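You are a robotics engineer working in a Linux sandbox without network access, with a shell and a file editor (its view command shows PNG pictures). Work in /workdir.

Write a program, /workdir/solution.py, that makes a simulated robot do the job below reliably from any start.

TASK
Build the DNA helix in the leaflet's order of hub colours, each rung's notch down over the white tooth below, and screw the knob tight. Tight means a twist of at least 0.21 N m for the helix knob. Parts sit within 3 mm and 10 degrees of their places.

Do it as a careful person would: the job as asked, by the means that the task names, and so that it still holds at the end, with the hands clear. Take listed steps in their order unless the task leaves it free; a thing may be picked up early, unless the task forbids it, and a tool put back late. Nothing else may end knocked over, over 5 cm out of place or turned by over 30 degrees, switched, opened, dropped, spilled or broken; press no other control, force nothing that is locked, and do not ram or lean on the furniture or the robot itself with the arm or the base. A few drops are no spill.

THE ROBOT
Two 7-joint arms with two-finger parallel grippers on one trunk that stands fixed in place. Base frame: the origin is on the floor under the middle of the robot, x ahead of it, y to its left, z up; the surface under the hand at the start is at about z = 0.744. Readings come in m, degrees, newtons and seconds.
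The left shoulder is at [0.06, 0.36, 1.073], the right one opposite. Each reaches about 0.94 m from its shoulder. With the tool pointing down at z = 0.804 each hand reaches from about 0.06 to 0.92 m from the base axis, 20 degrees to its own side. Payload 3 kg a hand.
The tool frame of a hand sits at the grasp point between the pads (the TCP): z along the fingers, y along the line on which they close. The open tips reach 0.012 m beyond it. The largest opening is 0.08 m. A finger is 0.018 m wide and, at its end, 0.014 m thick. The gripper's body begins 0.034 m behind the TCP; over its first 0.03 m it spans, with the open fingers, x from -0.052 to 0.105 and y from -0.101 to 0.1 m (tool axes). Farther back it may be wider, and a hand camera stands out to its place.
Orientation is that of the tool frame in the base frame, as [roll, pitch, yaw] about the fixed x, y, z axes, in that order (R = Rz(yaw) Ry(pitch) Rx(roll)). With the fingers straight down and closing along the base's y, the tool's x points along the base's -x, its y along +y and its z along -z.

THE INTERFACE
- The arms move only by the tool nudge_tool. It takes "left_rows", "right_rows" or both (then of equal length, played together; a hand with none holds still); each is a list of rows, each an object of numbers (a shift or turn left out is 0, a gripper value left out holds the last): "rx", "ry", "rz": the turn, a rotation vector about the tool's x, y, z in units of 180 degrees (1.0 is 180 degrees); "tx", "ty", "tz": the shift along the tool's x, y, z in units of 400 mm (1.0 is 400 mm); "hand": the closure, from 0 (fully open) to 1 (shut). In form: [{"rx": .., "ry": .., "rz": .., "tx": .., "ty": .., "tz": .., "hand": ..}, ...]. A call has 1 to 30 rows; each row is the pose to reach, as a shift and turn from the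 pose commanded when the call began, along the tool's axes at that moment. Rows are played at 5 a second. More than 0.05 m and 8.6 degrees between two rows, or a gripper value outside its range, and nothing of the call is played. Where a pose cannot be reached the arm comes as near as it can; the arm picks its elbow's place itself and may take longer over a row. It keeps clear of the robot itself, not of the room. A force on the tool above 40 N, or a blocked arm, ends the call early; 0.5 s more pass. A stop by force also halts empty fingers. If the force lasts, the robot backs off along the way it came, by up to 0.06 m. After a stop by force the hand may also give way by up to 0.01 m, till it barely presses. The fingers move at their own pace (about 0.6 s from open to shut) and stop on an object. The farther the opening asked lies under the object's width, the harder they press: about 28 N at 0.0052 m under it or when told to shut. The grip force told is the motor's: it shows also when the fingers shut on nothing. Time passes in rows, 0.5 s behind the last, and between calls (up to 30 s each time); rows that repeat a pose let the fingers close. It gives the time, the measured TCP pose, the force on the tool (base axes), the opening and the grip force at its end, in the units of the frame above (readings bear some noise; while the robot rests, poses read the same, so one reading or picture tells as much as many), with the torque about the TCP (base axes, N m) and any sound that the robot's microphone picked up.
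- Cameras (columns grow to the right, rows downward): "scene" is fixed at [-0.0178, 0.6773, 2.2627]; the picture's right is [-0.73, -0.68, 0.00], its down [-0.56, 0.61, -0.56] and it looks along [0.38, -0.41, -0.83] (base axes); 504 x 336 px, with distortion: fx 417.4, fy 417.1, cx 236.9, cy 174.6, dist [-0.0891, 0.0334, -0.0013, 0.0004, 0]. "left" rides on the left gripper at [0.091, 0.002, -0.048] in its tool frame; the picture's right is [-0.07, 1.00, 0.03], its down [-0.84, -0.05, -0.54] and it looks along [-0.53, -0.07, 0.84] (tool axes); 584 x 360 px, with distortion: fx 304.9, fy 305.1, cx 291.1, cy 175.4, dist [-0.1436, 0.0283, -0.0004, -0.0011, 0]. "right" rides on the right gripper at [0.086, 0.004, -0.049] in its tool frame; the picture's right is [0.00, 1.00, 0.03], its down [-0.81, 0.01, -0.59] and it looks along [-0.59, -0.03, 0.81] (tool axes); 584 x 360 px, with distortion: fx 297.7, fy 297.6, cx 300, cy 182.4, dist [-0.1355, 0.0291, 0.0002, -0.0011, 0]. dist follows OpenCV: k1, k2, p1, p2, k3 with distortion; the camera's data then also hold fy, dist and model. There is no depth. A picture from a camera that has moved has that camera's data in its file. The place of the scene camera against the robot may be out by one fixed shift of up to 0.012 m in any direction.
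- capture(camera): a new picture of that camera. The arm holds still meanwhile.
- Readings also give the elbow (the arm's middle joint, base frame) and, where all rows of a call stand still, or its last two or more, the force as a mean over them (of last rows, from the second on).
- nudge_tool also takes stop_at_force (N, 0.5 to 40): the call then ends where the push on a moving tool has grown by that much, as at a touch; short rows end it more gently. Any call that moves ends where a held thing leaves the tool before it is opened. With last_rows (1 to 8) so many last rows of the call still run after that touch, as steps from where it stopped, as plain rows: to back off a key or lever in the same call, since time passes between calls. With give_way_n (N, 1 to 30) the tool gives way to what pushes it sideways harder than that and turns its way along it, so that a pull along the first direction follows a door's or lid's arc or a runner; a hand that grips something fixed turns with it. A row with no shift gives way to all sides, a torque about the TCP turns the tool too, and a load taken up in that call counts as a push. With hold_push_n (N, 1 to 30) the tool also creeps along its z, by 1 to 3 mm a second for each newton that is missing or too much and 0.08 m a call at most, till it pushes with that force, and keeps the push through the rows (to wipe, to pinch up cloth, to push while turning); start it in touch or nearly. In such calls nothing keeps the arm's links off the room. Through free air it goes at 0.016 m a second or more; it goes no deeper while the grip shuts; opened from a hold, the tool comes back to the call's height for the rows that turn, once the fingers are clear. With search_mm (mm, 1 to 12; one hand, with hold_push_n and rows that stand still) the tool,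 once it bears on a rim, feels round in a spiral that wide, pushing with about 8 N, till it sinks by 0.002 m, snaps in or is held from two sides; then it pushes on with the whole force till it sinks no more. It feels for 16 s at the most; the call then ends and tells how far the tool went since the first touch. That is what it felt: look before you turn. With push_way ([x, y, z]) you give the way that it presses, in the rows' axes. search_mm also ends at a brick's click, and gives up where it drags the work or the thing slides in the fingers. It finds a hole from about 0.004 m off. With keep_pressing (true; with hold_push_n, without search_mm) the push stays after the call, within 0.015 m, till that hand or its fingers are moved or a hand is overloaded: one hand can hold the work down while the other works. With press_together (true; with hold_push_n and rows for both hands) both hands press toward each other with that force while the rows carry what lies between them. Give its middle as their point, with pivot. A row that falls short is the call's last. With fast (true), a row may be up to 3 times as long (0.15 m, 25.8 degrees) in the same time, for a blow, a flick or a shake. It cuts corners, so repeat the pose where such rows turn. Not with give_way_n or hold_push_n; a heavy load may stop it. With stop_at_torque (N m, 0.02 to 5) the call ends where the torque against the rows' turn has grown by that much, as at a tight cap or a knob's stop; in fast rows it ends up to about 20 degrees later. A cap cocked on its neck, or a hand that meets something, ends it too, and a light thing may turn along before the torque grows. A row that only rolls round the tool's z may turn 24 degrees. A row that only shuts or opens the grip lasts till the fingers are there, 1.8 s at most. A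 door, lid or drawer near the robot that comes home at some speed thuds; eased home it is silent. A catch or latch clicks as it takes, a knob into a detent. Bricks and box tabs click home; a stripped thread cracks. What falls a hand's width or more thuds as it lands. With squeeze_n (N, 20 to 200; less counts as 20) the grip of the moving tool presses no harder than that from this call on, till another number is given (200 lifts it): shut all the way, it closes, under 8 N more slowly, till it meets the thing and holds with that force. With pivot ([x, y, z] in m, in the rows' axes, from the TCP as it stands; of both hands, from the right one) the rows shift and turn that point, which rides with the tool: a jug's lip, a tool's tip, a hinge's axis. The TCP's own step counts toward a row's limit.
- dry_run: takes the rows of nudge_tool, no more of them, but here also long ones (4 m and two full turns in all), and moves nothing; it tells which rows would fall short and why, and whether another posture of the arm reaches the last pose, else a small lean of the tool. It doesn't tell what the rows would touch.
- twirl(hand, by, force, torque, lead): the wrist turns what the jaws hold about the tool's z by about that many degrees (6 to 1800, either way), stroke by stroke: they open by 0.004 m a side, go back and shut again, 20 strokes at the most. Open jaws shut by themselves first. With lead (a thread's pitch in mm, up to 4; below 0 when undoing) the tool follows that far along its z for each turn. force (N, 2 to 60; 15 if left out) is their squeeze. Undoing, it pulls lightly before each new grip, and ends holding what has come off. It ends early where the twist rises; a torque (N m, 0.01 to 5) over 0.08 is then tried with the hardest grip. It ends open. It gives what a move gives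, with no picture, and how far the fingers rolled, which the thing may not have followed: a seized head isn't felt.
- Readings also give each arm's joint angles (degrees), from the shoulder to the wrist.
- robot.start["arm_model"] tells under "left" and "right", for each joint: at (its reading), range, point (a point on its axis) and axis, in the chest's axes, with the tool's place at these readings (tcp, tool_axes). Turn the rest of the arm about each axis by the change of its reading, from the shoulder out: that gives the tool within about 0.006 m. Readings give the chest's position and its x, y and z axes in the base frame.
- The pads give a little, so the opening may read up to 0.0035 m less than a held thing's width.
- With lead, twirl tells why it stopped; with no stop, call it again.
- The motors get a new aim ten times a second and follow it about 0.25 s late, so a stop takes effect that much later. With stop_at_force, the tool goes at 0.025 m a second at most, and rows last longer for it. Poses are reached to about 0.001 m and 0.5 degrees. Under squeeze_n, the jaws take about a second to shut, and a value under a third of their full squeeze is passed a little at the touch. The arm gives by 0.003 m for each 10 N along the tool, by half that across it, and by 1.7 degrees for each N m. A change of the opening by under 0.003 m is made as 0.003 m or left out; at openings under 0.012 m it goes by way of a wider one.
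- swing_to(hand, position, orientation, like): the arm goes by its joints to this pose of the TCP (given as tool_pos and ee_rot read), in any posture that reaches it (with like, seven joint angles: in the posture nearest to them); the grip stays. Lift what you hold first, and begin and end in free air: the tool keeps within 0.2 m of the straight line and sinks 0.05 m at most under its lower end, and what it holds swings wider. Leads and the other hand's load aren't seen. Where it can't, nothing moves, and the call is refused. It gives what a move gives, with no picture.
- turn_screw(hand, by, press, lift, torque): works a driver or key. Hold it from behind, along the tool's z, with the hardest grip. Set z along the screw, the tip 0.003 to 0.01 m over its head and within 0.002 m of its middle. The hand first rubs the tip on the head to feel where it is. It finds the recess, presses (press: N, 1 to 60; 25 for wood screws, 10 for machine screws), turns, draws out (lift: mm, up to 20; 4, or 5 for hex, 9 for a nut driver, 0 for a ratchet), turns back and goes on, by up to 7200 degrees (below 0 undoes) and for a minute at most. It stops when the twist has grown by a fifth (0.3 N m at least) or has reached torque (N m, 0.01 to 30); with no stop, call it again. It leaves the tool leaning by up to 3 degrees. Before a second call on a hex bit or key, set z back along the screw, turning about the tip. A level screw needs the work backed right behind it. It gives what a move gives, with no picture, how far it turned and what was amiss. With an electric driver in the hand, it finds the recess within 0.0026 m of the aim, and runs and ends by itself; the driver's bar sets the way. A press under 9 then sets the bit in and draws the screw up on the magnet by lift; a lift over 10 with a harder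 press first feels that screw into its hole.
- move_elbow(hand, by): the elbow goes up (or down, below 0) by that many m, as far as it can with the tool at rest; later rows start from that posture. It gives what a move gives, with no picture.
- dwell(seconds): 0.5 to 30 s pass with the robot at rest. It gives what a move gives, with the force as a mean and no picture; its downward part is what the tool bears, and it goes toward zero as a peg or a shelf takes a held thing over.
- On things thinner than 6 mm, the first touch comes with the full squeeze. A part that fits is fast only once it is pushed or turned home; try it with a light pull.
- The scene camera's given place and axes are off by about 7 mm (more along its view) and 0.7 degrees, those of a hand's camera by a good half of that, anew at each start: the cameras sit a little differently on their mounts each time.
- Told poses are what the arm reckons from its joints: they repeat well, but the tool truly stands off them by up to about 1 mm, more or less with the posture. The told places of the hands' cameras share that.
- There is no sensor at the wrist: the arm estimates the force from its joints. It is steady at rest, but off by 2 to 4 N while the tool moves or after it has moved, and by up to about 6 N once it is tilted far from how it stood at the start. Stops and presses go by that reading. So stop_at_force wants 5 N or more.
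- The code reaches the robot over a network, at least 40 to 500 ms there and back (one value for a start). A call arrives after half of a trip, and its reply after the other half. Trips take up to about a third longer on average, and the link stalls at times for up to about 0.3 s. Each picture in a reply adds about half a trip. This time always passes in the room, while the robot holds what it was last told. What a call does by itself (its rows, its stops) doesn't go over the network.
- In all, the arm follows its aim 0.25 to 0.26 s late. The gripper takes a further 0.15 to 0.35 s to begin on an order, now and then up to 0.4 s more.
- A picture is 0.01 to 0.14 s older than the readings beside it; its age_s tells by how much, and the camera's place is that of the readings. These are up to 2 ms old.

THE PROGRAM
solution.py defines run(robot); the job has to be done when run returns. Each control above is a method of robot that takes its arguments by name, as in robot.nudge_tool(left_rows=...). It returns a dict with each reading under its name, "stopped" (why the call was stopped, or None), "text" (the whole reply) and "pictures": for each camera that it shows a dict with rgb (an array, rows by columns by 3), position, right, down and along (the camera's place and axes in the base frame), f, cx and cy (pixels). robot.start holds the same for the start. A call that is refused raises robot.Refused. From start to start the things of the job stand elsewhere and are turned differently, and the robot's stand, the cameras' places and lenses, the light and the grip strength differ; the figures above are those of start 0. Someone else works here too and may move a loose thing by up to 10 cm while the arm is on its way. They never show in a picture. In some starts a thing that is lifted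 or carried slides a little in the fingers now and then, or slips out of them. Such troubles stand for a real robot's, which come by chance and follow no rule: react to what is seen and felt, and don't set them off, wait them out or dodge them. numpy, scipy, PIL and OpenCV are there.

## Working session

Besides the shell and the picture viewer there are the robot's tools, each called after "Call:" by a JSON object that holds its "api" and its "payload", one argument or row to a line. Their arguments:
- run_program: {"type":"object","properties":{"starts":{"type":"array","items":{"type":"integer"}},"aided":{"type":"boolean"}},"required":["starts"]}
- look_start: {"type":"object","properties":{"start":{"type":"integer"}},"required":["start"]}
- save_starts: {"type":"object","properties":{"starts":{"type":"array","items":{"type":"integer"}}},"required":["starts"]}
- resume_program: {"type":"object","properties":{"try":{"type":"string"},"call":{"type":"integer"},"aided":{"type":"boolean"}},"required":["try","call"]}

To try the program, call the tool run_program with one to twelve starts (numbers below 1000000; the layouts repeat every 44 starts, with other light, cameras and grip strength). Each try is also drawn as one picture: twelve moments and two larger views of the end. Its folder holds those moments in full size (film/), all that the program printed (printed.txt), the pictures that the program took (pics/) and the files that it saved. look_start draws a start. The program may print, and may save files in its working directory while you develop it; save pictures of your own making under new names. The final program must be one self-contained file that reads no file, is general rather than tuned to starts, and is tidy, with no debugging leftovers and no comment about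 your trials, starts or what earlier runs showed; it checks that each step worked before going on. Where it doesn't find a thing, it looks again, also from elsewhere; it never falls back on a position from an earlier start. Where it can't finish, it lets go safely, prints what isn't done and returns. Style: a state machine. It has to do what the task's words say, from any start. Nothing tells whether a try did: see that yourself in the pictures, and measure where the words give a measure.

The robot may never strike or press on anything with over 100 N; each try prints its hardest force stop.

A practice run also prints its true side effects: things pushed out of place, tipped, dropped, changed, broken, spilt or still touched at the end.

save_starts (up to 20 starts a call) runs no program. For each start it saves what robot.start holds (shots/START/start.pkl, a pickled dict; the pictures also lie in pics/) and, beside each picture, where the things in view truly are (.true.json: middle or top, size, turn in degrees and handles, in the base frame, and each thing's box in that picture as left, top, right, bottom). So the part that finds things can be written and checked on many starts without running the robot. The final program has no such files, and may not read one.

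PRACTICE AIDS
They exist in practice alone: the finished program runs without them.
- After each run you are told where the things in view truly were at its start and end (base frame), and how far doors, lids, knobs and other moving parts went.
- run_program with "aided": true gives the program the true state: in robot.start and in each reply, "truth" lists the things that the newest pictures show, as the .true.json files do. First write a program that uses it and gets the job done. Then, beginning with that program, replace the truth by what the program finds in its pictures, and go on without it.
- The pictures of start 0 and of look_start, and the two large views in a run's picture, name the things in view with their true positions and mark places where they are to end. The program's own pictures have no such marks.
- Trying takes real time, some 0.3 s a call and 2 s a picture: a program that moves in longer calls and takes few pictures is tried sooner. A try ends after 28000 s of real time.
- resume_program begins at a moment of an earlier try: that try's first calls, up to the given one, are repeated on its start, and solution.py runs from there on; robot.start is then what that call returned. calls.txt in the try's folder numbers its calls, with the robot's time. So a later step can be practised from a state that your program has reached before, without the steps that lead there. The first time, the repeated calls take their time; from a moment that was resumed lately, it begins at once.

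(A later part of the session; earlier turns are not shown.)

```bash
cd /workdir && sed -n 520,952p src/p4_job.py
```

```text
    def close_views(self, place, turns, tilts):
        """Yields the nearer hand's views of the place from these sides."""
        arm = self.nearest_first(place)[0]
        for turn in turns:
            shot = self.look(arm, place, (0.2, 0.24, 0.28, 0.33), turn * arm.sign, tilts)
            if shot:
                yield arm.develop(shot, self.room.screens())

    def look_down(self, place):
        """A steep, close view, which brings the rungs and trays there up to date."""
        room = self.room
        view = next(self.close_views(place, (0.0, 60.0, -60.0), (-8.0, 5.0, 18.0)), None)
        if view is None:
            raise Trouble(f"no camera gets a view of {place.round(3)}")
        for tray in room.trays:
            fit = fit_outline([view], TRAY_PARTS, tray.frame, flat_spread(0.003, 1.0))
            if fit.seen > 60 and fit.support > 0.35:
                tray.p, tray.yaw = fit.frame.p, upright(fit.frame).yaw
        seen = find_rungs(view, place, 0.13, 0.13, room.ground)
        room.rungs = seen + [old for old in room.rungs if not any(map(old.is_like, seen))]
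        if len(room.rungs) + len(room.stack) > RUNG_COUNT:
            raise Trouble("a rung has been moved")
        return view

    def look_round(self, place):
        return list(self.close_views(place, (-65.0, 0.0, 65.0), (22.0, 12.0, 0.0)))

    def look_at_rung(self, sought):
        """The rung as a close look finds it. One view will do if it plainly lies flat, face up."""
        room, view = self.room, self.look_down(sought.p)
        listed = min((rung for rung in room.rungs if rung.colour == sought.colour),
                     key=lambda rung: gap(rung.p, sought.p))
        plain = listed is not sought and not sought.roll and gap(listed.p, sought.p) < 0.01
        if plain and not self.wary and lettering([view], listed) > 0:
            return listed
        support, rung = rung_as_it_lies([view, *self.look_round(sought.p)], listed)
        if support < 0.4:
            self.looked_in_vain.append(sought.p)
            raise Trouble(f"the {sought.name} is not where it was")
        flat = Thing(room.ground(rung.p), rung.yaw, rung.colour)
        if abs(rung.roll) < 15.0 and abs(rung.lean) < 3.0 and rung.middle[2] < flat.middle[2] + 0.002:
            rung = flat
        room.remove(listed)
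        room.add(rung)
        return rung

    def look_at_knob(self, sought):
        """The knob as a close look finds it."""
        room, views = self.room, self.look_round(sought.p)
        self.look_down(sought.p)
        for place in views and find_knobs(views, sought.p, 0.04, 0.04, 0.0):
            support, knob = knob_as_it_lies(views, room.ground(place))
            if support > 0.5 and room.is_free(knob.p, 0.02):
                room.knob = knob
                return knob
        self.looked_in_vain.append(sought.p)
        raise Trouble("the knob is not where it was")

    # ---- fetching
    def place_of(self, level):
        """The part of this level as it is to sit on the stand."""
        colour = self.order[level] if level < RUNG_COUNT else ""
        return Thing(self.room.seat(level), self.room.stand.yaw + TWIST * level, colour)

    def hover(self, arm, grip, goal):
        """The pose that has the goal's part just over the rod's tip."""
        rise = self.room.table + ROD_TOP + HOVER - goal.p[2]
        return arm.unwound(grip.on(goal)).shifted(UP * rise)

    def can_lead(self, arm, grip, goal, margin):
        """Whether the hand can go with this grip all the way along the rod."""
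        obstacles = self.room.obstacles(without=self.room.stand)
        seated = arm.unwound(grip.on(goal))
        return all(arm.reaches(pose, margin, LEAST_BEND)
                   and obstacles.clearance(arm, pose, grip.opening) > margin
                   for pose in (seated, *seated.towards(self.hover(arm, grip, goal), 0.02, 90.0)))

    def placing_cost(self, arm, grip, goal):
        if not self.can_lead(arm, grip, goal, 0.003):
            return np.inf
        seated = arm.unwound(grip.on(goal))
        return (abs(arm.twist(seated)) / 200 + 5 * max(0.06 - arm.spare_reach(seated), 0.0)
                + max(EASY_BEND - arm.bend(seated), 0.0) / 10 + self.watch_post(arm, grip, goal)[0])

    def placings(self, goal):
        """The (arm, grip) pairs that can bring the goal's part down the rod, the best first."""
        options = sorted(((min(self.placing_cost(arm, grip, way) for way in goal.turnings()), arm, grip)
                          for arm in self.arms
                          for grip in (THREADING_GRIPS if goal.colour else [SCREWING_GRIP])),
                         key=lambda option: option[0])
        return [(arm, grip) for cost, arm, grip in options if cost < min(options[0][0] + 0.5, 10)]

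    def watch_post(self, placer, grip, goal):
        """(cost, pose) for the other hand to see the held part and the rod from the side."""
        watcher, hub = self.other(placer), self.room.stand.p + UP * (ROD_TOP + HOVER + 0.008)
        hover, seated = self.hover(placer, grip, goal), placer.unwound(grip.on(goal))
        hand = hand_cloud(grip.width)
        spots = hover.frame(hand[:, :3])

        def cost(stance):
            distance, yaw, tilt = stance
            return abs(abs(yaw - hover.yaw) - 90) / 60 + 5 * (distance - 0.28) + abs(tilt - 32) / 60

        yaws = hover.yaw + np.outer((-1, 1), np.arange(45, 151, 15)).ravel()
        stances = product((0.28, 0.32, 0.37, 0.43, 0.5), yaws, (32.0, 42.0, 52.0, 22.0))
        for stance in sorted(stances, key=cost):
            pose = watcher.facing(hub - UP * 0.03, *stance)
            eye = pose.frame(watcher.mount.p)
            sight = np.linspace(eye, hub + unit(eye - hub) * HUB_RADIUS, 40)
            if (watcher.reaches(pose, 0.01)
                    and min(watcher.apart(pose, placer, held) for held in (hover, seated)) > 0.05
                    and np.min(np.linalg.norm(sight[:, None] - spots, axis=2) - hand[:, 3]) > 0.004
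                    and next(self.vantages(watcher, hub - UP * 0.03, [stance]), None)):
                return cost(stance), pose
        return np.inf, None

    def plan_fetch(self, thing, placings, room):
        """How to take the thing: straight to the rod if a placing hand can grip it as it lies,
        else to a place on the table where one can. None if it is out of reach."""
        obstacles, emptied = room.obstacles(), room.obstacles(without=thing)
        level = thing.tipped(0.0).around(thing.middle) if thing.colour else thing.tipped(0.0)

        def ways(arm, grip, margin=MARGINS[0]):
            free = [way for way in (level if thing.fallen else thing).turnings()
                    if self.can_grip(arm, grip, way, obstacles, margin)]
            return sorted(free, key=lambda way: abs(arm.twist(arm.unwound(grip.on(way)))))

        for arm, grip in [] if thing.lean or thing.roll else placings:
            for way in ways(arm, grip):
                return Plan(-1.0, arm, grip, way, None)
        targets = list(islice(self.layings(*placings[0], level, emptied), 70))
        for margin, grip, arm in product(MARGINS, carrying_grips(bool(thing.colour)),
                                         self.nearest_first(thing.p)):
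            for way, target in product(ways(arm, grip, margin)[:1], targets):
                for turned_target in target.turnings():
                    if self.can_lay(arm, grip, turned_target, emptied):
                        return Plan(grip.cost + 10 * MARGINS.index(margin), arm, grip, way,
                                    turned_target)
        return None

    def plan_righting(self, thing):
        """How to take a fallen thing and set it down as near to upright as the hand can turn it."""
        emptied = self.room.obstacles(without=thing)
        holds = [(arm, grip, way) for tilt, arm, way
                 in product(RIGHTING_TILTS, self.nearest_first(thing.p), thing.turnings())
                 for grip in righting_grips(way, tilt) if self.can_grip(arm, grip, way, emptied)]
        for angle, (arm, grip, way) in product(np.arange(0.0, abs(thing.fallen) + 10, 10.0), holds):
            tipped = way.tipped(np.copysign(angle, way.fallen))
            if min(RIGHTING_TILTS) <= grip.on(tipped).tilt <= max(RIGHTING_TILTS):
                for target in self.layings(arm, grip, tipped, emptied, spots=6):
                    return Plan(0.0, arm, grip, way, target)
        return None

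    def can_wait(self, thing, placings):
        """Low for a thing that is easy to take now, or that the growing stack will shut in."""
        later = replace(self.room, stack=[thing] * RUNG_COUNT)
        plans = [self.plan_fetch(thing, placings, room) for room in (self.room, later)]
        cost_now, cost_later = (plan.cost if plan else 40.0 for plan in plans)
        return cost_now - 0.5 * cost_later

    def fetch(self):
        room, goal = self.room, self.place_of(len(self.room.stack))
        placings = self.placings(goal)
        if not placings:
            raise Trouble(f"no hand can bring the {goal.name} down the rod")
        things = [thing for thing in (*room.rungs, room.knob) if thing and thing.colour == goal.colour]
        if not things:
            raise Trouble(f"no {goal.name} is to be seen")
        if self.lost_at is None:
            thing = min(things, key=lambda thing: self.can_wait(thing, placings))
        else:
            thing, self.lost_at = min(things, key=lambda thing: gap(thing.p, self.lost_at)), None
        thing = self.look_at_rung(thing) if thing.colour else self.look_at_knob(thing)
        plan = thing.fallen and self.plan_righting(thing) or self.plan_fetch(thing, placings, room)
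        if plan is None:
            self.slide_clear(thing)
            raise Trouble(f"the {goal.name} could not be gripped where it lay")
        self.park(self.other(plan.arm))
        if not self.pick_up(plan.arm, plan.grip, plan.thing):
            raise Trouble(f"the {goal.name} did not come into the hand")
        if plan.target:
            self.put_down(plan.arm, plan.target)
            return State.FETCH
        self.placer = plan.arm
        self.goal = min(goal.turnings(), key=lambda way: self.placing_cost(plan.arm, plan.grip, way))
        return State.ALIGN

    # ---- bringing a part down the rod
    def sight_rod(self, view):
        """The level direction across this view, and how far the rod shows off its place."""
        room = self.room
        across, offset = rod_offset(view, room.stand.p, self.goal.p[2] - room.table + 0.006)
        if offset is None:
            self.stand_measured = False
            raise Trouble("the rod is not where it was")
        return across, offset

    def sight_held(self, view):
        """The held part's place in the other hand's view, if it sits in the fingers as it should."""
        placer = self.placer
        self.check_hold(placer)
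        expected = placer.held_frame()
        fit = fit_thing([view], parts_of(placer.held), expected,
                        (0.004, 0.0002, 0.003, 0.3, 4.0, 0.3), placer.fingers(0.001))
        slide = expected.inverse() @ fit.frame
        if fit.support < 0.35 or np.abs(slide.p).max() > 0.004 or slide.R[2, 2] < np.cos(0.09):
            raise Trouble(f"the {placer.held.name} has slid in the fingers")
        return fit.frame.p

    def align(self):
        """Brings the held part over the rod, going by both hands' cameras."""
        placer, watcher, goal = self.placer, self.other(self.placer), self.goal
        hover = self.hover(placer, placer.grip, goal)
        self.travel(placer, hover.shifted(UP * 0.02))
        placer.move(hover, step=0.01, within=0.001)
        self.check_hold(placer)
        self.travel(watcher, self.watch_post(placer, placer.grip, goal)[1])
        shot = watcher.snap()
        held = self.sight_held(watcher.develop(shot))
        side, side_offset = self.sight_rod(watcher.develop(shot, placer.fingers(0.001)))
        load = moved(parts_of(placer.held), placer.held_frame())
        front, front_offset = self.sight_rod(placer.view(load))
        offset = np.linalg.solve(np.array([side, front, UP]), (side_offset, front_offset, 0.0))
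        self.room.stand.p += offset - np.clip(offset, -0.0012, 0.0012)
        self.entry = hover.shifted(TRUST * (goal.p + offset - held) * (1, 1, 0)
                                   - heading(hover.yaw) * AIM_SHORT * bool(goal.colour))
        return State.THREAD

    def feel_in(self, start, depth, spacing, tries):
        """Takes the held part down by this depth, trying places round the start till it goes."""
        placer = self.placer
        for step in SEARCH[:tries]:
            over = start.shifted(turned(start.yaw) @ (*step, 0.0) * spacing)
            placer.move(placer.aim.at_height(start.p[2]), over, step=0.005)
            self.check_hold(placer)
            if placer.feel_to(over.shifted(-UP * depth), step=0.0012, force=6.0):
                return True
        return False

    def thread(self):
        """Feels for the rod's tip with the held part, leads the part down, and lets go. A rung
        also has to pass the shoulder under the rod's thread."""
        placer, goal = self.placer, self.goal
        if not self.feel_in(self.entry, HOVER + 0.007, 0.0015, 33):
            self.stand_measured = False
            raise Trouble(f"the {goal.name} did not go on to the rod")
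        self.sight_held(self.other(placer).view())
        if goal.colour and self.feel_in(placer.aim.shifted(UP * (0.01 - THREAD_LENGTH)),
                                        0.008, 0.001, 11):
            sink = goal.p[2] - placer.held_frame().p[2]
            seated = replace(placer.aim, p=placer.tool().p + UP * sink)
            placer.feel_to(seated.shifted(UP * 0.008), step=0.005)
            placer.feel_to(seated, step=0.001, force=6.0)
            self.led_home = placer.holds() and placer.miss(seated) < 0.002
        placer.spread(placer.grip.opening)
        placer.held = placer.grip = None
        placer.move(placer.aim.backed_off(0.075), step=0.012, within=0.02)
        placer.resume()
        return State.CHECK_RUNG if goal.colour else State.CHECK_KNOB

    def check_rung(self):
        """Makes sure that the newest rung sits down over the tooth. One glance will do for a
        rung that was led all the way on to another one."""
        room, goal = self.room, self.place_of(len(self.room.stack))
        glance, self.led_home, rung = self.led_home and room.stack, False, None
        if glance:
            self.open_hand(self.placer)
            fit = fit_threaded([self.placer.view()], goal, room.stand.p)
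            if fit.support > 0.4 and fit.seen > 40 and fit.frame.p[2] - goal.p[2] < PROUD:
                rung = goal
        room.rod_taken = True
        rung = rung or find_threaded(self.views_of(goal.p), goal, room.stand.p)
        if rung is None:
            return self.not_on_rod(goal)
        turn = wrap(rung.yaw - goal.yaw)
        if rung.p[2] - goal.p[2] > PROUD or abs(turn) > 12.0:
            self.misfit = rung
            return State.RESEAT
        room.stand.yaw += turn - np.clip(turn, -2.0, 2.0)
        room.stack.append(goal)
        room.rod_taken = self.wary = False
        self.patience = PATIENCE
        return State.FETCH

    def not_on_rod(self, goal):
        """The stand may have been moved, so this is believed only right after a survey."""
        if self.came_from not in (State.SURVEY, State.MEASURE_STAND):
            raise Trouble(f"the {goal.name} is not to be seen on the rod")
        self.room.rod_taken = False
        return State.FETCH

    def views_of(self, target):
        """Views of a point on the rod's axis from several sides."""
        shots = [(arm, self.look(arm, target, (0.2, 0.23, 0.26, 0.3), turn * arm.sign, tilts))
                 for arm in self.arms
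                 for turn, tilts in ((40.0, (10, 20, 0)), (-15.0, (0, 10, 20)), (-70.0, (10, 20, 0)))]
        views = [arm.develop(shot) for arm, shot in shots if shot]
        if not views:
            raise Trouble("no camera gets a view of the stand")
        return views

    def reseat(self):
        """Turns a rung that rides on the tooth to and fro, with the fingers loosely round its
        bar, for its notch to find the tooth. Lifting it would jam it on the rod."""
        rung, goal = self.misfit, self.place_of(len(self.room.stack))
        print(f"The {rung.name} is not down over the tooth.")
        turn = wrap(goal.yaw - rung.yaw)
        turns = [np.clip(turn, -40.0, 40.0)] if abs(turn) > 40 else [turn + 12, turn - 12, turn + 3]
        ways = [rung]
        for yaw in rung.yaw + np.array(turns):
            steps = int(abs(yaw - ways[-1].yaw) / 1.5) + 2
            ways += [replace(rung, yaw=yaw) for yaw in np.linspace(ways[-1].yaw, yaw, steps)]
        for arm, grip in product(self.nearest_first(rung.p), THREADING_GRIPS):
            poses = [arm.unwound(grip.on(way)) for way in ways]
            if all(self.can_lead(arm, grip, way, 0.002) for way in ways[::4]):
                self.park(self.other(arm))
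                arm.spread(grip.opening)
                self.travel(arm, poses[0].backed_off(0.075), within=0.001)
                if arm.feel_to(poses[0]):
                    arm.spread(0.016)
                    arm.play(poses, stop_at_force=12.0)
                    arm.spread(grip.opening)
                arm.move(arm.aim.backed_off(0.075), step=0.012)
                self.patience -= 8
                return State.CHECK_RUNG
        raise Trouble(f"no hand gets at the {rung.name}")

    # ---- the knob
    def take_knob(self, turn):
        """Brings the open fingers round the knob on the rod, with this much of the wrist's
        clockwise travel in hand beyond the middle, and feels that it is there."""
        goal = self.place_of(RUNG_COUNT)
        arm = self.nearest_first(goal.p)[0]
        pose = arm.unwound(SCREWING_GRIP.on(goal)).shifted(UP * max(self.knob_gap, 0.0))
        pose = replace(pose, yaw=pose.yaw - arm.twist(pose) + turn)
        self.park(self.other(arm))
        arm.spread(SCREWING_GRIP.opening)
        self.travel(arm, pose.shifted(UP * ABOVE), within=0.001)
        there = arm.feel_to(pose) and abs(arm.spread(0.0) - SCREWING_GRIP.width) < 0.0035
        arm.spread(SCREWING_GRIP.opening)
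        if not there:
            raise Trouble("the fingers do not get round the knob")
        return arm, pose

    def run_down(self):
        """Spins the knob down with a squeeze so light that the fingers slip once it sits."""
        arm, pose = self.take_knob(0.0)
        left = 360.0 * self.knob_gap / PITCH + 60.0
        while left > 45.0:
            arm.call("twirl", hand=arm.side, by=min(left, 1440.0), lead=1000 * PITCH, force=8)
            left -= max(arm.readings["fingers rolled"], 360.0)
        arm.resume()
        arm.spread(SCREWING_GRIP.opening)
        arm.move(arm.aim.shifted(UP * ABOVE), pose.shifted(UP * ABOVE))
        self.patience -= 5
        return State.CHECK_KNOB

    def tighten(self):
        """One stroke with the full grip, pressing the stand on to the table. The twist is the
        wrist's torque over what it reads with open fingers, as a mean over four small turns."""
        arm, pose = self.take_knob(60.0)

        def stroke(**options):
            for _ in range(24):
                arm.play([replace(arm.aim, yaw=arm.aim.yaw - 5.0)] * 3, **options)
                yield arm.reading("torque")[2]

        idle = np.mean(list(stroke()))
        arm.move(pose, within=0.001)
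        arm.spread(0.0)
        arm.play([arm.aim] * 8, hold_push_n=10.0)
        torques, twist = [], 0.0
        for torque in stroke(hold_push_n=10.0):
            torques.append(torque - idle)
            twist = max(twist, sum(torques[-4:]) / 4)
            slid_down = pose.p[2] - arm.tool().p[2] > 0.0045
            if twist >= SURELY_TIGHT or slid_down:
                break
        self.twists.append(twist)
        arm.spread(SCREWING_GRIP.opening)
        arm.resume()
        self.let_go(arm, OPEN)
        self.patience -= 3
        return State.CHECK_KNOB

    def check_knob(self):
        """Sees how far the knob stands over the top rung, and what it still needs. Weak fingers
        slip before it is surely tight; then it has to prove tight in two strokes."""
        room, goal = self.room, self.place_of(RUNG_COUNT)
        room.rod_taken = True
        shots = [(arm, self.look(arm, goal.p, (0.22, 0.26, 0.3), turn, (35.0, 27.0, 20.0)))
                 for arm, turn in product(self.arms, (-25.0, 25.0))]
        views = [arm.develop(shot) for arm, shot in shots if shot]
        fits = [fit_outline(views, KNOB_PARTS, placed(goal.p + UP * lift),
                            (0.002, 0.002, 0.003, 0, 0, 0)) for lift in (0.0, 0.004, 0.008, 0.012)]
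        fit = max(fits, key=lambda fit: fit.support)
        if fit.support < 0.4:
            return self.not_on_rod(goal)
        room.stand.p[:2] = fit.frame.p[:2]
        self.knob_gap = float(fit.frame.p[2] - goal.p[2])
        if self.knob_gap > PROUD:
            return State.RUN_DOWN
        twist = max(self.twists, default=0.0)
        if twist < SURELY_TIGHT and sum(stroke >= TIGHT for stroke in self.twists) < 2:
            return State.TIGHTEN
        for arm in self.arms:
            self.park(arm)
        print(f"The helix is built, and the knob took a twist of {twist:.2f} N m.")
        return State.DONE

    # ---- when something has gone wrong
    def recover(self):
        self.wary = True
        self.empty_hands()
        for arm in self.arms:
            self.park(arm)
        return State.SURVEY

    def give_up(self):
        try:
            self.empty_hands()
            for arm in self.arms:
                self.park(arm)
        except Trouble as trouble:
            print(f"The hands are not clear: {trouble}")
        print(f"Not done: {RUNG_COUNT - len(self.room.stack)} rungs are still to be set, "
              "and the knob is not tight.")
        return State.DONE


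def run(robot):
    Job(robot).run()
```

```bash
cd /workdir && cat src/p3_motion.py
```

```text
# ---------------------------------------------------------------------------- the room
class Trouble(Exception):
    """A step did not work."""


class Stuck(Trouble):
    """An arm touches nothing, but its joints do not get it to its aim."""


def cloud(xs, ys, zs, pad):
    return [(*point, pad) for point in product(xs, ys, zs)]


@lru_cache
def hand_cloud(opening):
    """Points of the hand in the tool's frame, each with the room that it wants around it.
    Only the first TIP_POINTS may come near the floor."""
    def fingers(xs, depths, zs, pad):
        return cloud(xs, np.outer((-1, 1), opening / 2 + np.array(depths)).ravel(), zs, pad)

    return np.array(
        fingers(np.linspace(-0.009, 0.009, 5), np.linspace(0, 0.014, 4), (0.012, 0.006, 0), 0.001)
        + fingers((-0.009, 0, 0.009), (0, 0.009, 0.018), (-0.008, -0.016), 0.002)
        + fingers((-0.01, 0.01), (0, 0.013, 0.026), (-0.028,), 0.004)
        + cloud((-0.022, 0, 0.022), np.linspace(-0.09, 0.09, 11), (-0.044, -0.07, -0.1), 0.012)
        + cloud((-0.046,), (-0.01, 0, 0.01), (-0.05, -0.075), 0.008)
        + cloud((0.079,), (-0.016, -0.005, 0.005, 0.016), (-0.034,), 0.004)
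        + cloud((0.092,), (-0.016, -0.005, 0.005, 0.016), (-0.047,), 0.004)
        + cloud((0.105,), (-0.016, -0.005, 0.005, 0.016), (-0.06,), 0.004)
        + [(0.075, 0, -0.07, 0.018), (0.05, 0, -0.09, 0.018),
           (0, 0, -0.14, 0.06), (0, 0, -0.21, 0.075)])


TIP_POINTS = 120
RUNG_CLOUD = np.array(cloud(np.linspace(-0.05, 0.05, 7), (-0.011, 0.011), (0.008,), 0.008))
KNOB_CLOUD = np.array([(0.0, 0.0, 0.012, 0.016)])
Solid = namedtuple("Solid", "frame half rounding")


def cloud_of(thing):
    return RUNG_CLOUD if thing.colour else KNOB_CLOUD


def post(foot, radius, height):
    return Solid(placed(foot), (radius, radius, height), radius)


def rung_solids(rung):
    frame, top = rung.frame, HUB_HEIGHT + TOOTH_HEIGHT
    shapes = [(0.0, (HUB_RADIUS, HUB_RADIUS, top / 2), HUB_RADIUS), (0.0, (CAP_ORBIT, 0.006, 0.006), 0.0),
              *((side * CAP_ORBIT, (0.005, CAP_HALF, HUB_HEIGHT / 2), 0.003) for side in (-1, 1))]
    return [Solid(frame @ placed((x, 0.0, half[2])), half, rounding) for x, half, rounding in shapes]


def tray_solids(tray):
    long, wide = TRAY_HALF
    walls = [((side * (long - TRAY_WALL / 2), 0.0, 0.0), (TRAY_WALL / 2, wide, TRAY_RIM))
             for side in (-1, 1)]
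    walls += [((0.0, side * (wide - TRAY_WALL / 2), 0.0), (long, TRAY_WALL / 2, TRAY_RIM))
              for side in (-1, 1)]
    return [Solid(tray.frame @ placed(middle), half, 0.0) for middle, half in walls]


class Obstacles:
    """Boxes with rounded upright edges, over a floor."""

    def __init__(self, solids, floor):
        self.floor = floor
        self.axes = np.array([solid.frame.R for solid in solids])
        self.middles = np.array([solid.frame.p for solid in solids])
        self.halves = np.array([solid.half for solid in solids])
        self.roundings = np.array([solid.rounding for solid in solids])

    def distance(self, points):
        """From each point to the nearest box, up to 0.12."""
        middle = points.mean(axis=0)
        spans = np.linalg.norm(self.halves, axis=1) + np.linalg.norm(points - middle, axis=1).max()
        near = np.linalg.norm(self.middles - middle, axis=1) < spans + 0.12
        rounding = self.roundings[near, None]
        out = np.abs((points - self.middles[near, None]) @ self.axes[near]) - self.halves[near, None]
        x, y, z = out[..., 0] + rounding, out[..., 1] + rounding, out[..., 2]
        level = np.hypot(np.maximum(x, 0), np.maximum(y, 0)) - rounding
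        return np.hypot(np.maximum(level, 0), np.maximum(z, 0)).min(axis=0, initial=0.12)

    def around(self, thing):
        """The distances from the points of a lying thing to the nearest box."""
        return self.distance(thing.frame(cloud_of(thing)[:, :3]))

    def clearance(self, arm, pose, opening, load=None):
        """The room that the arm and its load (a cloud in the tool's frame) have to spare."""
        hand, forearm = hand_cloud(round(opening, 3)), arm.forearm(pose)
        spots = hand if load is None else np.vstack([hand, load])
        points = pose.frame(spots[:, :3])
        return min(np.min(self.distance(points) - spots[:, 3]),
                   np.min(self.distance(forearm[:, :3]) - forearm[:, 3]),
                   np.min((points[:, 2] - self.floor - spots[:, 3])[TIP_POINTS:len(hand)]))


@dataclass
class Room:
    """What is known of the table and the things on it. The stack holds the rungs that are set;
    rod_taken says that one more part is, or may be, on the rod."""
    table: float = 0.744
    stand: Thing = None
    sheet: Frame = None
    knob: Thing = None
    trays: list = field(default_factory=list)
    rungs: list = field(default_factory=list)
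    stack: list = field(default_factory=list)
    rod_taken: bool = False

    def patch(self):
        """The middle and the half sizes of the part of the table that the arms can reach."""
        return np.array([0.65, -0.08, self.table]), 0.33, 0.66

    def ground(self, p):
        """The point of the table or of a tray's floor under p."""
        inside = any(np.all(np.abs(tray.frame.inverse()(p)[:2]) < TRAY_HALF) for tray in self.trays)
        return np.array([p[0], p[1], self.table + TRAY_FLOOR * inside])

    def seat(self, level):
        """The point on the rod's axis where the rung of this level rests."""
        return self.stand.p + UP * (COLLAR_TOP + HUB_HEIGHT * level)

    def stack_top(self):
        return COLLAR_TOP + HUB_HEIGHT * len(self.stack) + 0.025 * self.rod_taken

    def stack_parts(self):
        return [drum(RUNG_HALF, COLLAR_TOP, self.stack_top())] if self.stack else []

    def is_free(self, p, margin):
        """Whether p lies off the stand and this far from the middle lines of the known rungs."""
        spines = [rung.frame(np.linspace((-0.04, 0, 0), (0.04, 0, 0), 9)) for rung in self.rungs]
        return (gap(p, self.stand.p) > BASE_RADIUS
                and all(gap(p, point) > margin for spine in spines for point in spine))

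    def near_kit(self, p):
        return gap(p, self.stand.p) < 0.36 or any(gap(p, tray.p) < 0.28 for tray in self.trays)

    def add(self, thing):
        if thing.colour:
            self.rungs.append(thing)
        else:
            self.knob = thing

    def remove(self, thing):
        if thing.colour:
            self.rungs.remove(min(self.rungs, key=lambda rung: gap(rung.p, thing.p)))
        else:
            self.knob = None

    def screens(self):
        """What stands up from the table and may hide, or be mistaken for, a loose thing."""
        parts = []
        if self.sheet:
            sheet = block((0.0,), np.linspace(-0.5, 0.5, 9) * SHEET_WIDTH, np.linspace(-0.28, 0.01, 7))
            parts += moved([sheet], self.sheet @ placed(np.zeros(3), 0.0, SHEET_LEAN))
        return parts + moved(self.stack_parts(), self.stand.frame)

    def obstacles(self, without=None):
        """All that the hands must keep off, but for one thing. Of the stand, the base and the
        bare rod always count."""
        if self.stand is None:
            everything = Solid(placed((0.8, 0.0, self.table)), (0.4, 1.0, 0.28), 0.0)
            return Obstacles([everything], self.table)
        # Until the leaflet is found, all the room behind the stand counts as taken.
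        sheet = self.sheet or placed(self.stand.p + (0.2, 0.0, HEADER_HEIGHT))
        width = SHEET_WIDTH / 2 + 0.015 if self.sheet else 0.6
        slope = sheet @ placed(np.zeros(3), 0.0, SHEET_LEAN) @ placed((0.094, 0.0, -0.175))
        solids = [Solid(slope, (0.1, width, 0.2), 0.0),
                  Solid(sheet @ placed((0.33, 0.0, 0.0)), (0.3, 1.5, 1.5), 0.0),
                  post(self.stand.p, BASE_RADIUS + 0.002, 0.017)]
        if without is self.stand:
            solids.append(post(self.stand.p, ROD_RADIUS, ROD_TOP))
        else:
            solids += [post(self.stand.p, HUB_RADIUS, COLLAR_TOP + TOOTH_HEIGHT),
                       post(self.stand.p, 0.012, ROD_TOP + 0.003)]
        if without is not self.stand and (self.stack or self.rod_taken):
            solids.append(post(self.stand.p, RUNG_HALF + 0.003, self.stack_top()))
        if self.knob not in (None, without):
            solids.append(post(self.knob.p, KNOB_RADIUS + 0.001, KNOB_HEIGHT))
        solids += [solid for rung in self.rungs if rung is not without
                   for solid in rung_solids(rung)]
        solids += [solid for tray in self.trays for solid in tray_solids(tray)]
        return Obstacles(solids, self.table + 0.002)


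# ---------------------------------------------------------------------------- grips
@dataclass(frozen=True, eq=False)
class Grip:
    """A way to hold a thing: the TCP's pose in the thing's frame, how wide the fingers come
    down, what the opening reads once they hold, and how much it is disliked."""
    local: Pose
    opening: float
    width: float
    cost: float = 0.0

    def on(self, thing):
        """The hand's pose. Its fingers always close along a level line."""
        tilt = self.local.tilt + heading(self.local.yaw) @ (-thing.lean, thing.roll, 0.0)
        return Pose(thing.frame(self.local.p), thing.yaw + self.local.yaw, tilt)

    def load(self, thing):
        """The held thing's cloud in the tool's frame."""
        spots = cloud_of(thing)
        return np.column_stack([self.local.frame.inverse()(spots[:, :3]), spots[:, 3]])


def pinch(spot, yaw, tilt, tips=0.0013):
    """The pose that has the fingers' lowest corners this high and their ends around the spot."""
    sine, cosine = np.sin(np.radians(tilt)), np.cos(np.radians(tilt))
    height = tips + 0.012 * cosine + 0.009 * abs(sine)
    return Pose(spot - heading(yaw) * 0.0095 * sine + UP * height, yaw, tilt)


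# The rod passes the hand only if it holds a bar and leans well away from the hub.
THREADING_GRIPS = [Grip(pinch(-0.0312 * heading(yaw), yaw, 27.0), 0.026, 0.0114)
                   for yaw in (0.0, 180.0)]
SCREWING_GRIP = Grip(pinch(np.zeros(3), 0.0, 0.0, 0.0065), 0.05, 0.031)
TILTS = (0.0, 8.0, 14.0, 20.0, 27.0, -15.0, -27.0)
RIGHTING_TILTS = (-25.0, 20.0, -35.0, 10.0, -15.0, 0.0, 27.0, -45.0, -53.0, 36.0, -62.0)


@lru_cache
def carrying_grips(is_rung):
    """Grips that will do to bring a thing to a better place, the best liked first."""
    grips = []
    if not is_rung:
        for tilt, tips, opening in product((*TILTS, 35.0, -38.0), (0.0055, 0.0142), (0.05, 0.041)):
            cost = abs(tilt) / 30 + (opening < 0.05) / 2 + (tips > 0.01) * (1 + abs(tilt) / 10)
            grips.append(Grip(pinch(np.zeros(3), 0.0, tilt, tips), opening, 0.031, cost))
        return sorted(grips, key=lambda grip: grip.cost)
    for side, yaw, tilt in product((-1, 1), (0.0, 180.0), TILTS):
        lean = abs(tilt) / 60
        for opening, aside, cost in ((0.028, 0, 0.0), (0.021, 0, 0.3), (0.018, 0, 0.7),
                                     (0.018, 0.001, 0.9), (0.018, -0.001, 0.9)):
            spot = np.array([side * 0.0312, aside, 0.0])
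            grips.append(Grip(pinch(spot, yaw, tilt), opening, 0.0114, cost + lean))
        grips += [Grip(pinch(np.zeros(3), yaw + side * skew, tilt), 0.042, 0.031, 2.0 + lean)
                  for skew in (12.0, 28.0)]
        for end, (opening, cost) in product((1, -1), ((0.024, 1.0), (0.018, 1.4))):
            # A cap rises towards its anticlockwise end, which is the easier one to hold.
            spot = side * np.array([CAP_ORBIT - 0.0005, end * 0.018, 0.0])
            grips.append(Grip(pinch(spot, yaw + 90.0, tilt), opening, 0.008,
                              cost + lean + (end < 0) * (1.2 + 6 * lean)))
    return sorted(grips, key=lambda grip: grip.cost)


def righting_grips(thing, tilt):
    """Yields grips, with the hand at this tilt, that close along the axis about which the thing
    has fallen over: on the two sides of the knob's head, or on an upper end of a rung's cap."""
    frame = thing.frame
    if not thing.colour:
        spot = thing.p + UP * (0.0165 if thing.lean == 180 else 0.021)
        yield Grip(Pose(frame.inverse()(spot), 0.0, tilt + thing.lean), 0.045, 0.031)
        return
    ends = sorted(product((-1, 1), repeat=2), key=lambda end: -np.prod(end) * frame.R[2, 2])
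    for (side, end), way in product(ends, (-1, 1)):
        along = Pose(thing.p, thing.yaw + 90.0 * way, tilt).frame.R[:, 2]
        _, outward, across = along @ frame.R
        if outward * end < 0.1:
            tips = frame((side * (CAP_ORBIT - 0.001), end * (0.0075 + 0.009 * abs(across)),
                          HUB_HEIGHT / 2 + side * end * 0.003 + 0.006 * across))
            tips[2] = max(tips[2], thing.p[2] + 0.0013 + 0.009 * np.hypot(*along[:2]))
            local = Pose(frame.inverse()(tips - along * 0.012), 90.0 * way, tilt - thing.roll * way)
            yield Grip(local, 0.024, 0.008)


def touches(thing):
    """Ways to set the shut fingers on the thing's top, the most upright first."""
    spots = [(0.0, KNOB_HEIGHT)]
    if thing.colour:
        spots = [(0.0, HUB_HEIGHT), (0.0312, BAR_HIGH), (-0.0312, BAR_HIGH)]
    return [Grip(pinch(np.array([x, 0.0, 0.0]) + heading(yaw) * 0.00017 * tilt, yaw, tilt, top), 0.0, 0.0)
            for (x, top), tilt, yaw in product(spots, (0.0, 15.0, 27.0, 35.0, -35.0, 42.0, -50.0),
                                               np.arange(0.0, 360.0, 15.0))]


# ---------------------------------------------------------------------------- the arms
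OPEN = 0.08
UPPER_ARM, LOWER_ARM = 0.327, 0.393
EASY_BEND, LEAST_BEND, MOST_TWIST = 8.0, -20.0, 138.0
HAND_BALLS = np.array([(0, -0.06, -0.07, 0.055), (0, 0, -0.07, 0.06), (0, 0.06, -0.07, 0.055),
                       (0, -0.035, -0.01, 0.035), (0, 0.035, -0.01, 0.035),
                       (0.085, 0, -0.055, 0.035), (0, 0, -0.14, 0.06), (0, 0, -0.22, 0.07)])
# How far from the wrist towards the elbow, how far towards the other arm, and the radius.
FOREARM_BALLS = np.array([(0.0, 0.0, 0.075), (0.0, 0.08, 0.075), (0.06, 0.085, 0.065),
                          (0.12, 0.07, 0.065), (0.18, 0.03, 0.075), (0.25, 0.0, 0.08),
                          (0.32, 0.0, 0.08), (0.39, 0.0, 0.08)])


class Arm:
    """One arm with its hand and camera. The readings are shared with the other arm."""

    def __init__(self, robot, readings, side):
        self.robot, self.readings, self.side = robot, readings, side
        self.sign = 1 if side == "left" else -1
        self.shoulder = np.array([0.06, 0.36 * self.sign, readings["chest position"][2]])
        self.aim = Pose(np.zeros(3), 0.0)
        self.resume()
        self.opening = OPEN
        self.held = self.grip = None
        self.failed_poses = deque(maxlen=4)
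        picture = robot.capture(camera=side)["pictures"][side]
        self.mount = self.tool().inverse() @ told_frame(picture)
        self.cast = np.ones(3)
        self.fix = placed(np.zeros(3))

    def reading(self, name):
        return np.array(self.readings[f"{self.side}_{name}"], float)

    def call(self, control, **arguments):
        """Runs a control, keeps its readings, and tells why it stopped, if it did."""
        try:
            reply = getattr(self.robot, control)(**arguments)
        except self.robot.Refused as refusal:
            raise Trouble(f"the {self.side} arm refused {control}: {refusal}") from refusal
        self.readings.update(reply)
        return reply["stopped"]

    def tool(self):
        return placed(self.reading("tool_pos"), *self.reading("ee_rot")[::-1])

    def resume(self):
        """Takes the measured pose as the commanded one."""
        self.aim = Pose.of(self.tool(), self.aim.yaw)

    def miss(self, pose):
        return self.tool().offset(pose.frame)

    # ---- reach
    def wrist(self, pose):
        along = pose.frame.R[:, 2]
        flange = pose.p - 0.207 * along
        inward = self.shoulder - flange
        return flange + 0.088 * unit(inward - along * (inward @ along))

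    def twist(self, pose):
        """How far the last joint is from the middle of its travel."""
        return pose.yaw - bearing(pose.p - self.shoulder) + 45.0 * self.sign

    def limb(self, pose):
        """The wrist's place and the direction from there to the elbow, with the elbow up."""
        wrist = self.wrist(pose)
        way = unit(wrist - self.shoulder)
        stretch = min(np.linalg.norm(wrist - self.shoulder), 0.719)
        along = (stretch ** 2 + UPPER_ARM ** 2 - LOWER_ARM ** 2) / (2 * stretch)
        rise = np.sqrt(max(UPPER_ARM ** 2 - along ** 2, 0.0))
        return wrist, unit(self.shoulder + way * along + unit(UP - way * way[2]) * rise - wrist)

    def bend(self, pose):
        """How far the wrist is bent inwards. Where it passes straight, it may flip over, and
        then winds up against its stops."""
        wrist, back = self.limb(pose)
        plane = np.array([-UP, unit((wrist - self.shoulder) * (1, 1, 0))])
        return bearing(plane @ -back) - bearing(plane @ pose.frame.R[:, 2]) - 12.0

    def spare_reach(self, pose):
        """How far the arm is from its limits: stretched out, folded up, or the wrist bent back
        or twisted to its stop. A degree counts as 4 mm."""
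        stretch = np.linalg.norm(self.wrist(pose) - self.shoulder)
        return min(0.717 - stretch, stretch - 0.25, 0.004 * (self.bend(pose) - LEAST_BEND),
                   0.004 * (MOST_TWIST - abs(self.twist(pose))))

    def reaches(self, pose, spare, bend=EASY_BEND):
        return self.bend(pose) >= bend and self.spare_reach(pose) >= spare

    def unwound(self, pose):
        """The same pose with its yaw counted so that the last joint can follow."""
        twist = self.twist(pose)
        return replace(pose, yaw=pose.yaw + wrap(twist) - twist)

    def forearm(self, pose):
        """Balls (x, y, z, radius) that cover the wrist and the forearm, with the elbow up."""
        wrist, back = self.limb(pose)
        inward = unit(np.cross(back, pose.frame.R[:, 2])) * self.sign
        return np.column_stack([wrist + FOREARM_BALLS[:, :2] @ (back, inward), FOREARM_BALLS[:, 2]])

    def bulk(self, pose):
        hand = np.column_stack([pose.frame(HAND_BALLS[:, :3]), HAND_BALLS[:, 3]])
        return np.vstack([hand, self.forearm(pose)])

    def apart(self, pose, other, other_pose=None):
        """The gap between this arm at that pose and the other arm."""
        mine, theirs = self.bulk(pose)[:, None], other.bulk(other_pose or other.aim)
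        spans = np.linalg.norm(mine[..., :3] - theirs[:, :3], axis=2)
        return np.min(spans - mine[..., 3] - theirs[:, 3])

    # ---- moving
    def play(self, poses, closure=None, **options):
        """Plays poses as rows, and tells why the robot stopped, if it did."""
        for first in range(0, len(poses), 30):
            rows = []
            for pose in poses[first:first + 30]:
                step = self.aim.frame.inverse() @ pose.frame
                turn = Rotation.from_matrix(step.R).as_rotvec() / np.pi
                rows.append(dict(zip(("tx", "ty", "tz", "rx", "ry", "rz"),
                                     map(float, (*step.p / 0.4, *turn)))))
                if closure is not None:
                    rows[-1]["hand"] = closure
            stopped = self.call("nudge_tool", **{f"{self.side}_rows": rows}, **options)
            self.aim = poses[first + len(rows) - 1]
            if stopped:
                self.resume()
                return stopped
        return None

    def move(self, *goals, step=0.04, within=0.004):
        """Goes through free air by way of these poses, and makes sure that it arrives."""
        for _ in range(3):
            poses = [self.aim]
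            for goal in goals:
                poses += poses[-1].towards(goal, step, 7.5)
            stopped = self.play(poses[1:] + poses[-1:])
            if stopped:
                raise Trouble(f"the {self.side} arm was stopped: {stopped}")
            if self.miss(goals[-1]) > within:
                self.play([self.aim] * 2)
            if self.miss(goals[-1]) <= within:
                return
            self.raise_elbow()
            self.resume()
            goals = goals[-1:]
        if self.miss(goals[-1]) > within + 0.002:
            raise Stuck(f"the {self.side} arm does not get to {goals[-1].p.round(3)}")

    def raise_elbow(self):
        """Left to itself, the elbow wanders aside move by move, till a joint meets its stop."""
        if abs(self.reading("joint angles")[2]) > 28.0:
            self.call("move_elbow", hand=self.side, by=0.3)

    def wound_up(self):
        return np.abs(self.reading("joint angles")[[2, 4]]).max() > 60.0

    def swing(self, goal):
        """Goes to the goal by the joints, into a plain posture. This needs room all round."""
        turn = -self.sign * bearing(goal.p - self.shoulder)
        angles = Rotation.from_matrix(goal.frame.R).as_euler("xyz", degrees=True)
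        self.call("swing_to", hand=self.side, position=goal.p.tolist(),
                  orientation=angles.tolist(), like=[turn, -30.0, 0.0, 150.0, 0.0, 60.0, turn])
        self.aim = goal
        self.resume()

    def feel_to(self, goal, step=0.003, force=8.0):
        """Creeps to the goal. False if something is in the way. The force reading wanders, so
        a stop counts only if the hand gets no farther when it tries again."""
        for _ in range(6):
            before = self.aim.p
            if not self.play(self.aim.towards(goal, step, 1.5) + [goal], stop_at_force=force):
                return True
            if np.linalg.norm(self.aim.p - before) < 0.002:
                break
            step = min(step, 0.001)
        return False

    def spread(self, opening):
        """Sets the fingers to this opening; 0 grips. Returns what the opening then reads."""
        self.opening = opening
        self.play([self.aim], closure=1.0 - opening / OPEN)
        self.play([self.aim], closure=1.0 - opening / OPEN)
        return float(self.reading("opening"))

    def holds(self):
        return self.held is not None and abs(self.reading("opening") - self.grip.width) < 0.0035

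    def held_frame(self):
        return self.tool() @ self.grip.local.frame.inverse()

    def load(self):
        return None if self.held is None else self.grip.load(self.held)

    # ---- seeing
    def facing(self, target, distance, yaw, tilt):
        """The pose from which the camera has the target a little short of its picture's middle."""
        axes = Pose(np.zeros(3), yaw, tilt).frame.R
        sight = axes @ self.mount.R @ unit(np.array([0.0, -0.05, 1.0]))
        return self.unwound(Pose(target - sight * distance - axes @ self.mount.p, yaw, tilt))

    def fingers(self, margin):
        return moved(finger_parts(float(self.reading("opening")), margin), self.tool())

    def snap(self):
        """A picture, with the fingers' places in it."""
        self.play([self.aim])
        picture = self.robot.capture(camera=self.side)["pictures"][self.side]
        return picture, self.fingers(0.006)

    def develop(self, shot, screens=()):
        picture, fingers = shot
        return View(picture, told_frame(picture) @ self.fix, self.cast, [*fingers, *screens])

    def view(self, screens=()):
        return self.develop(self.snap(), screens)
```

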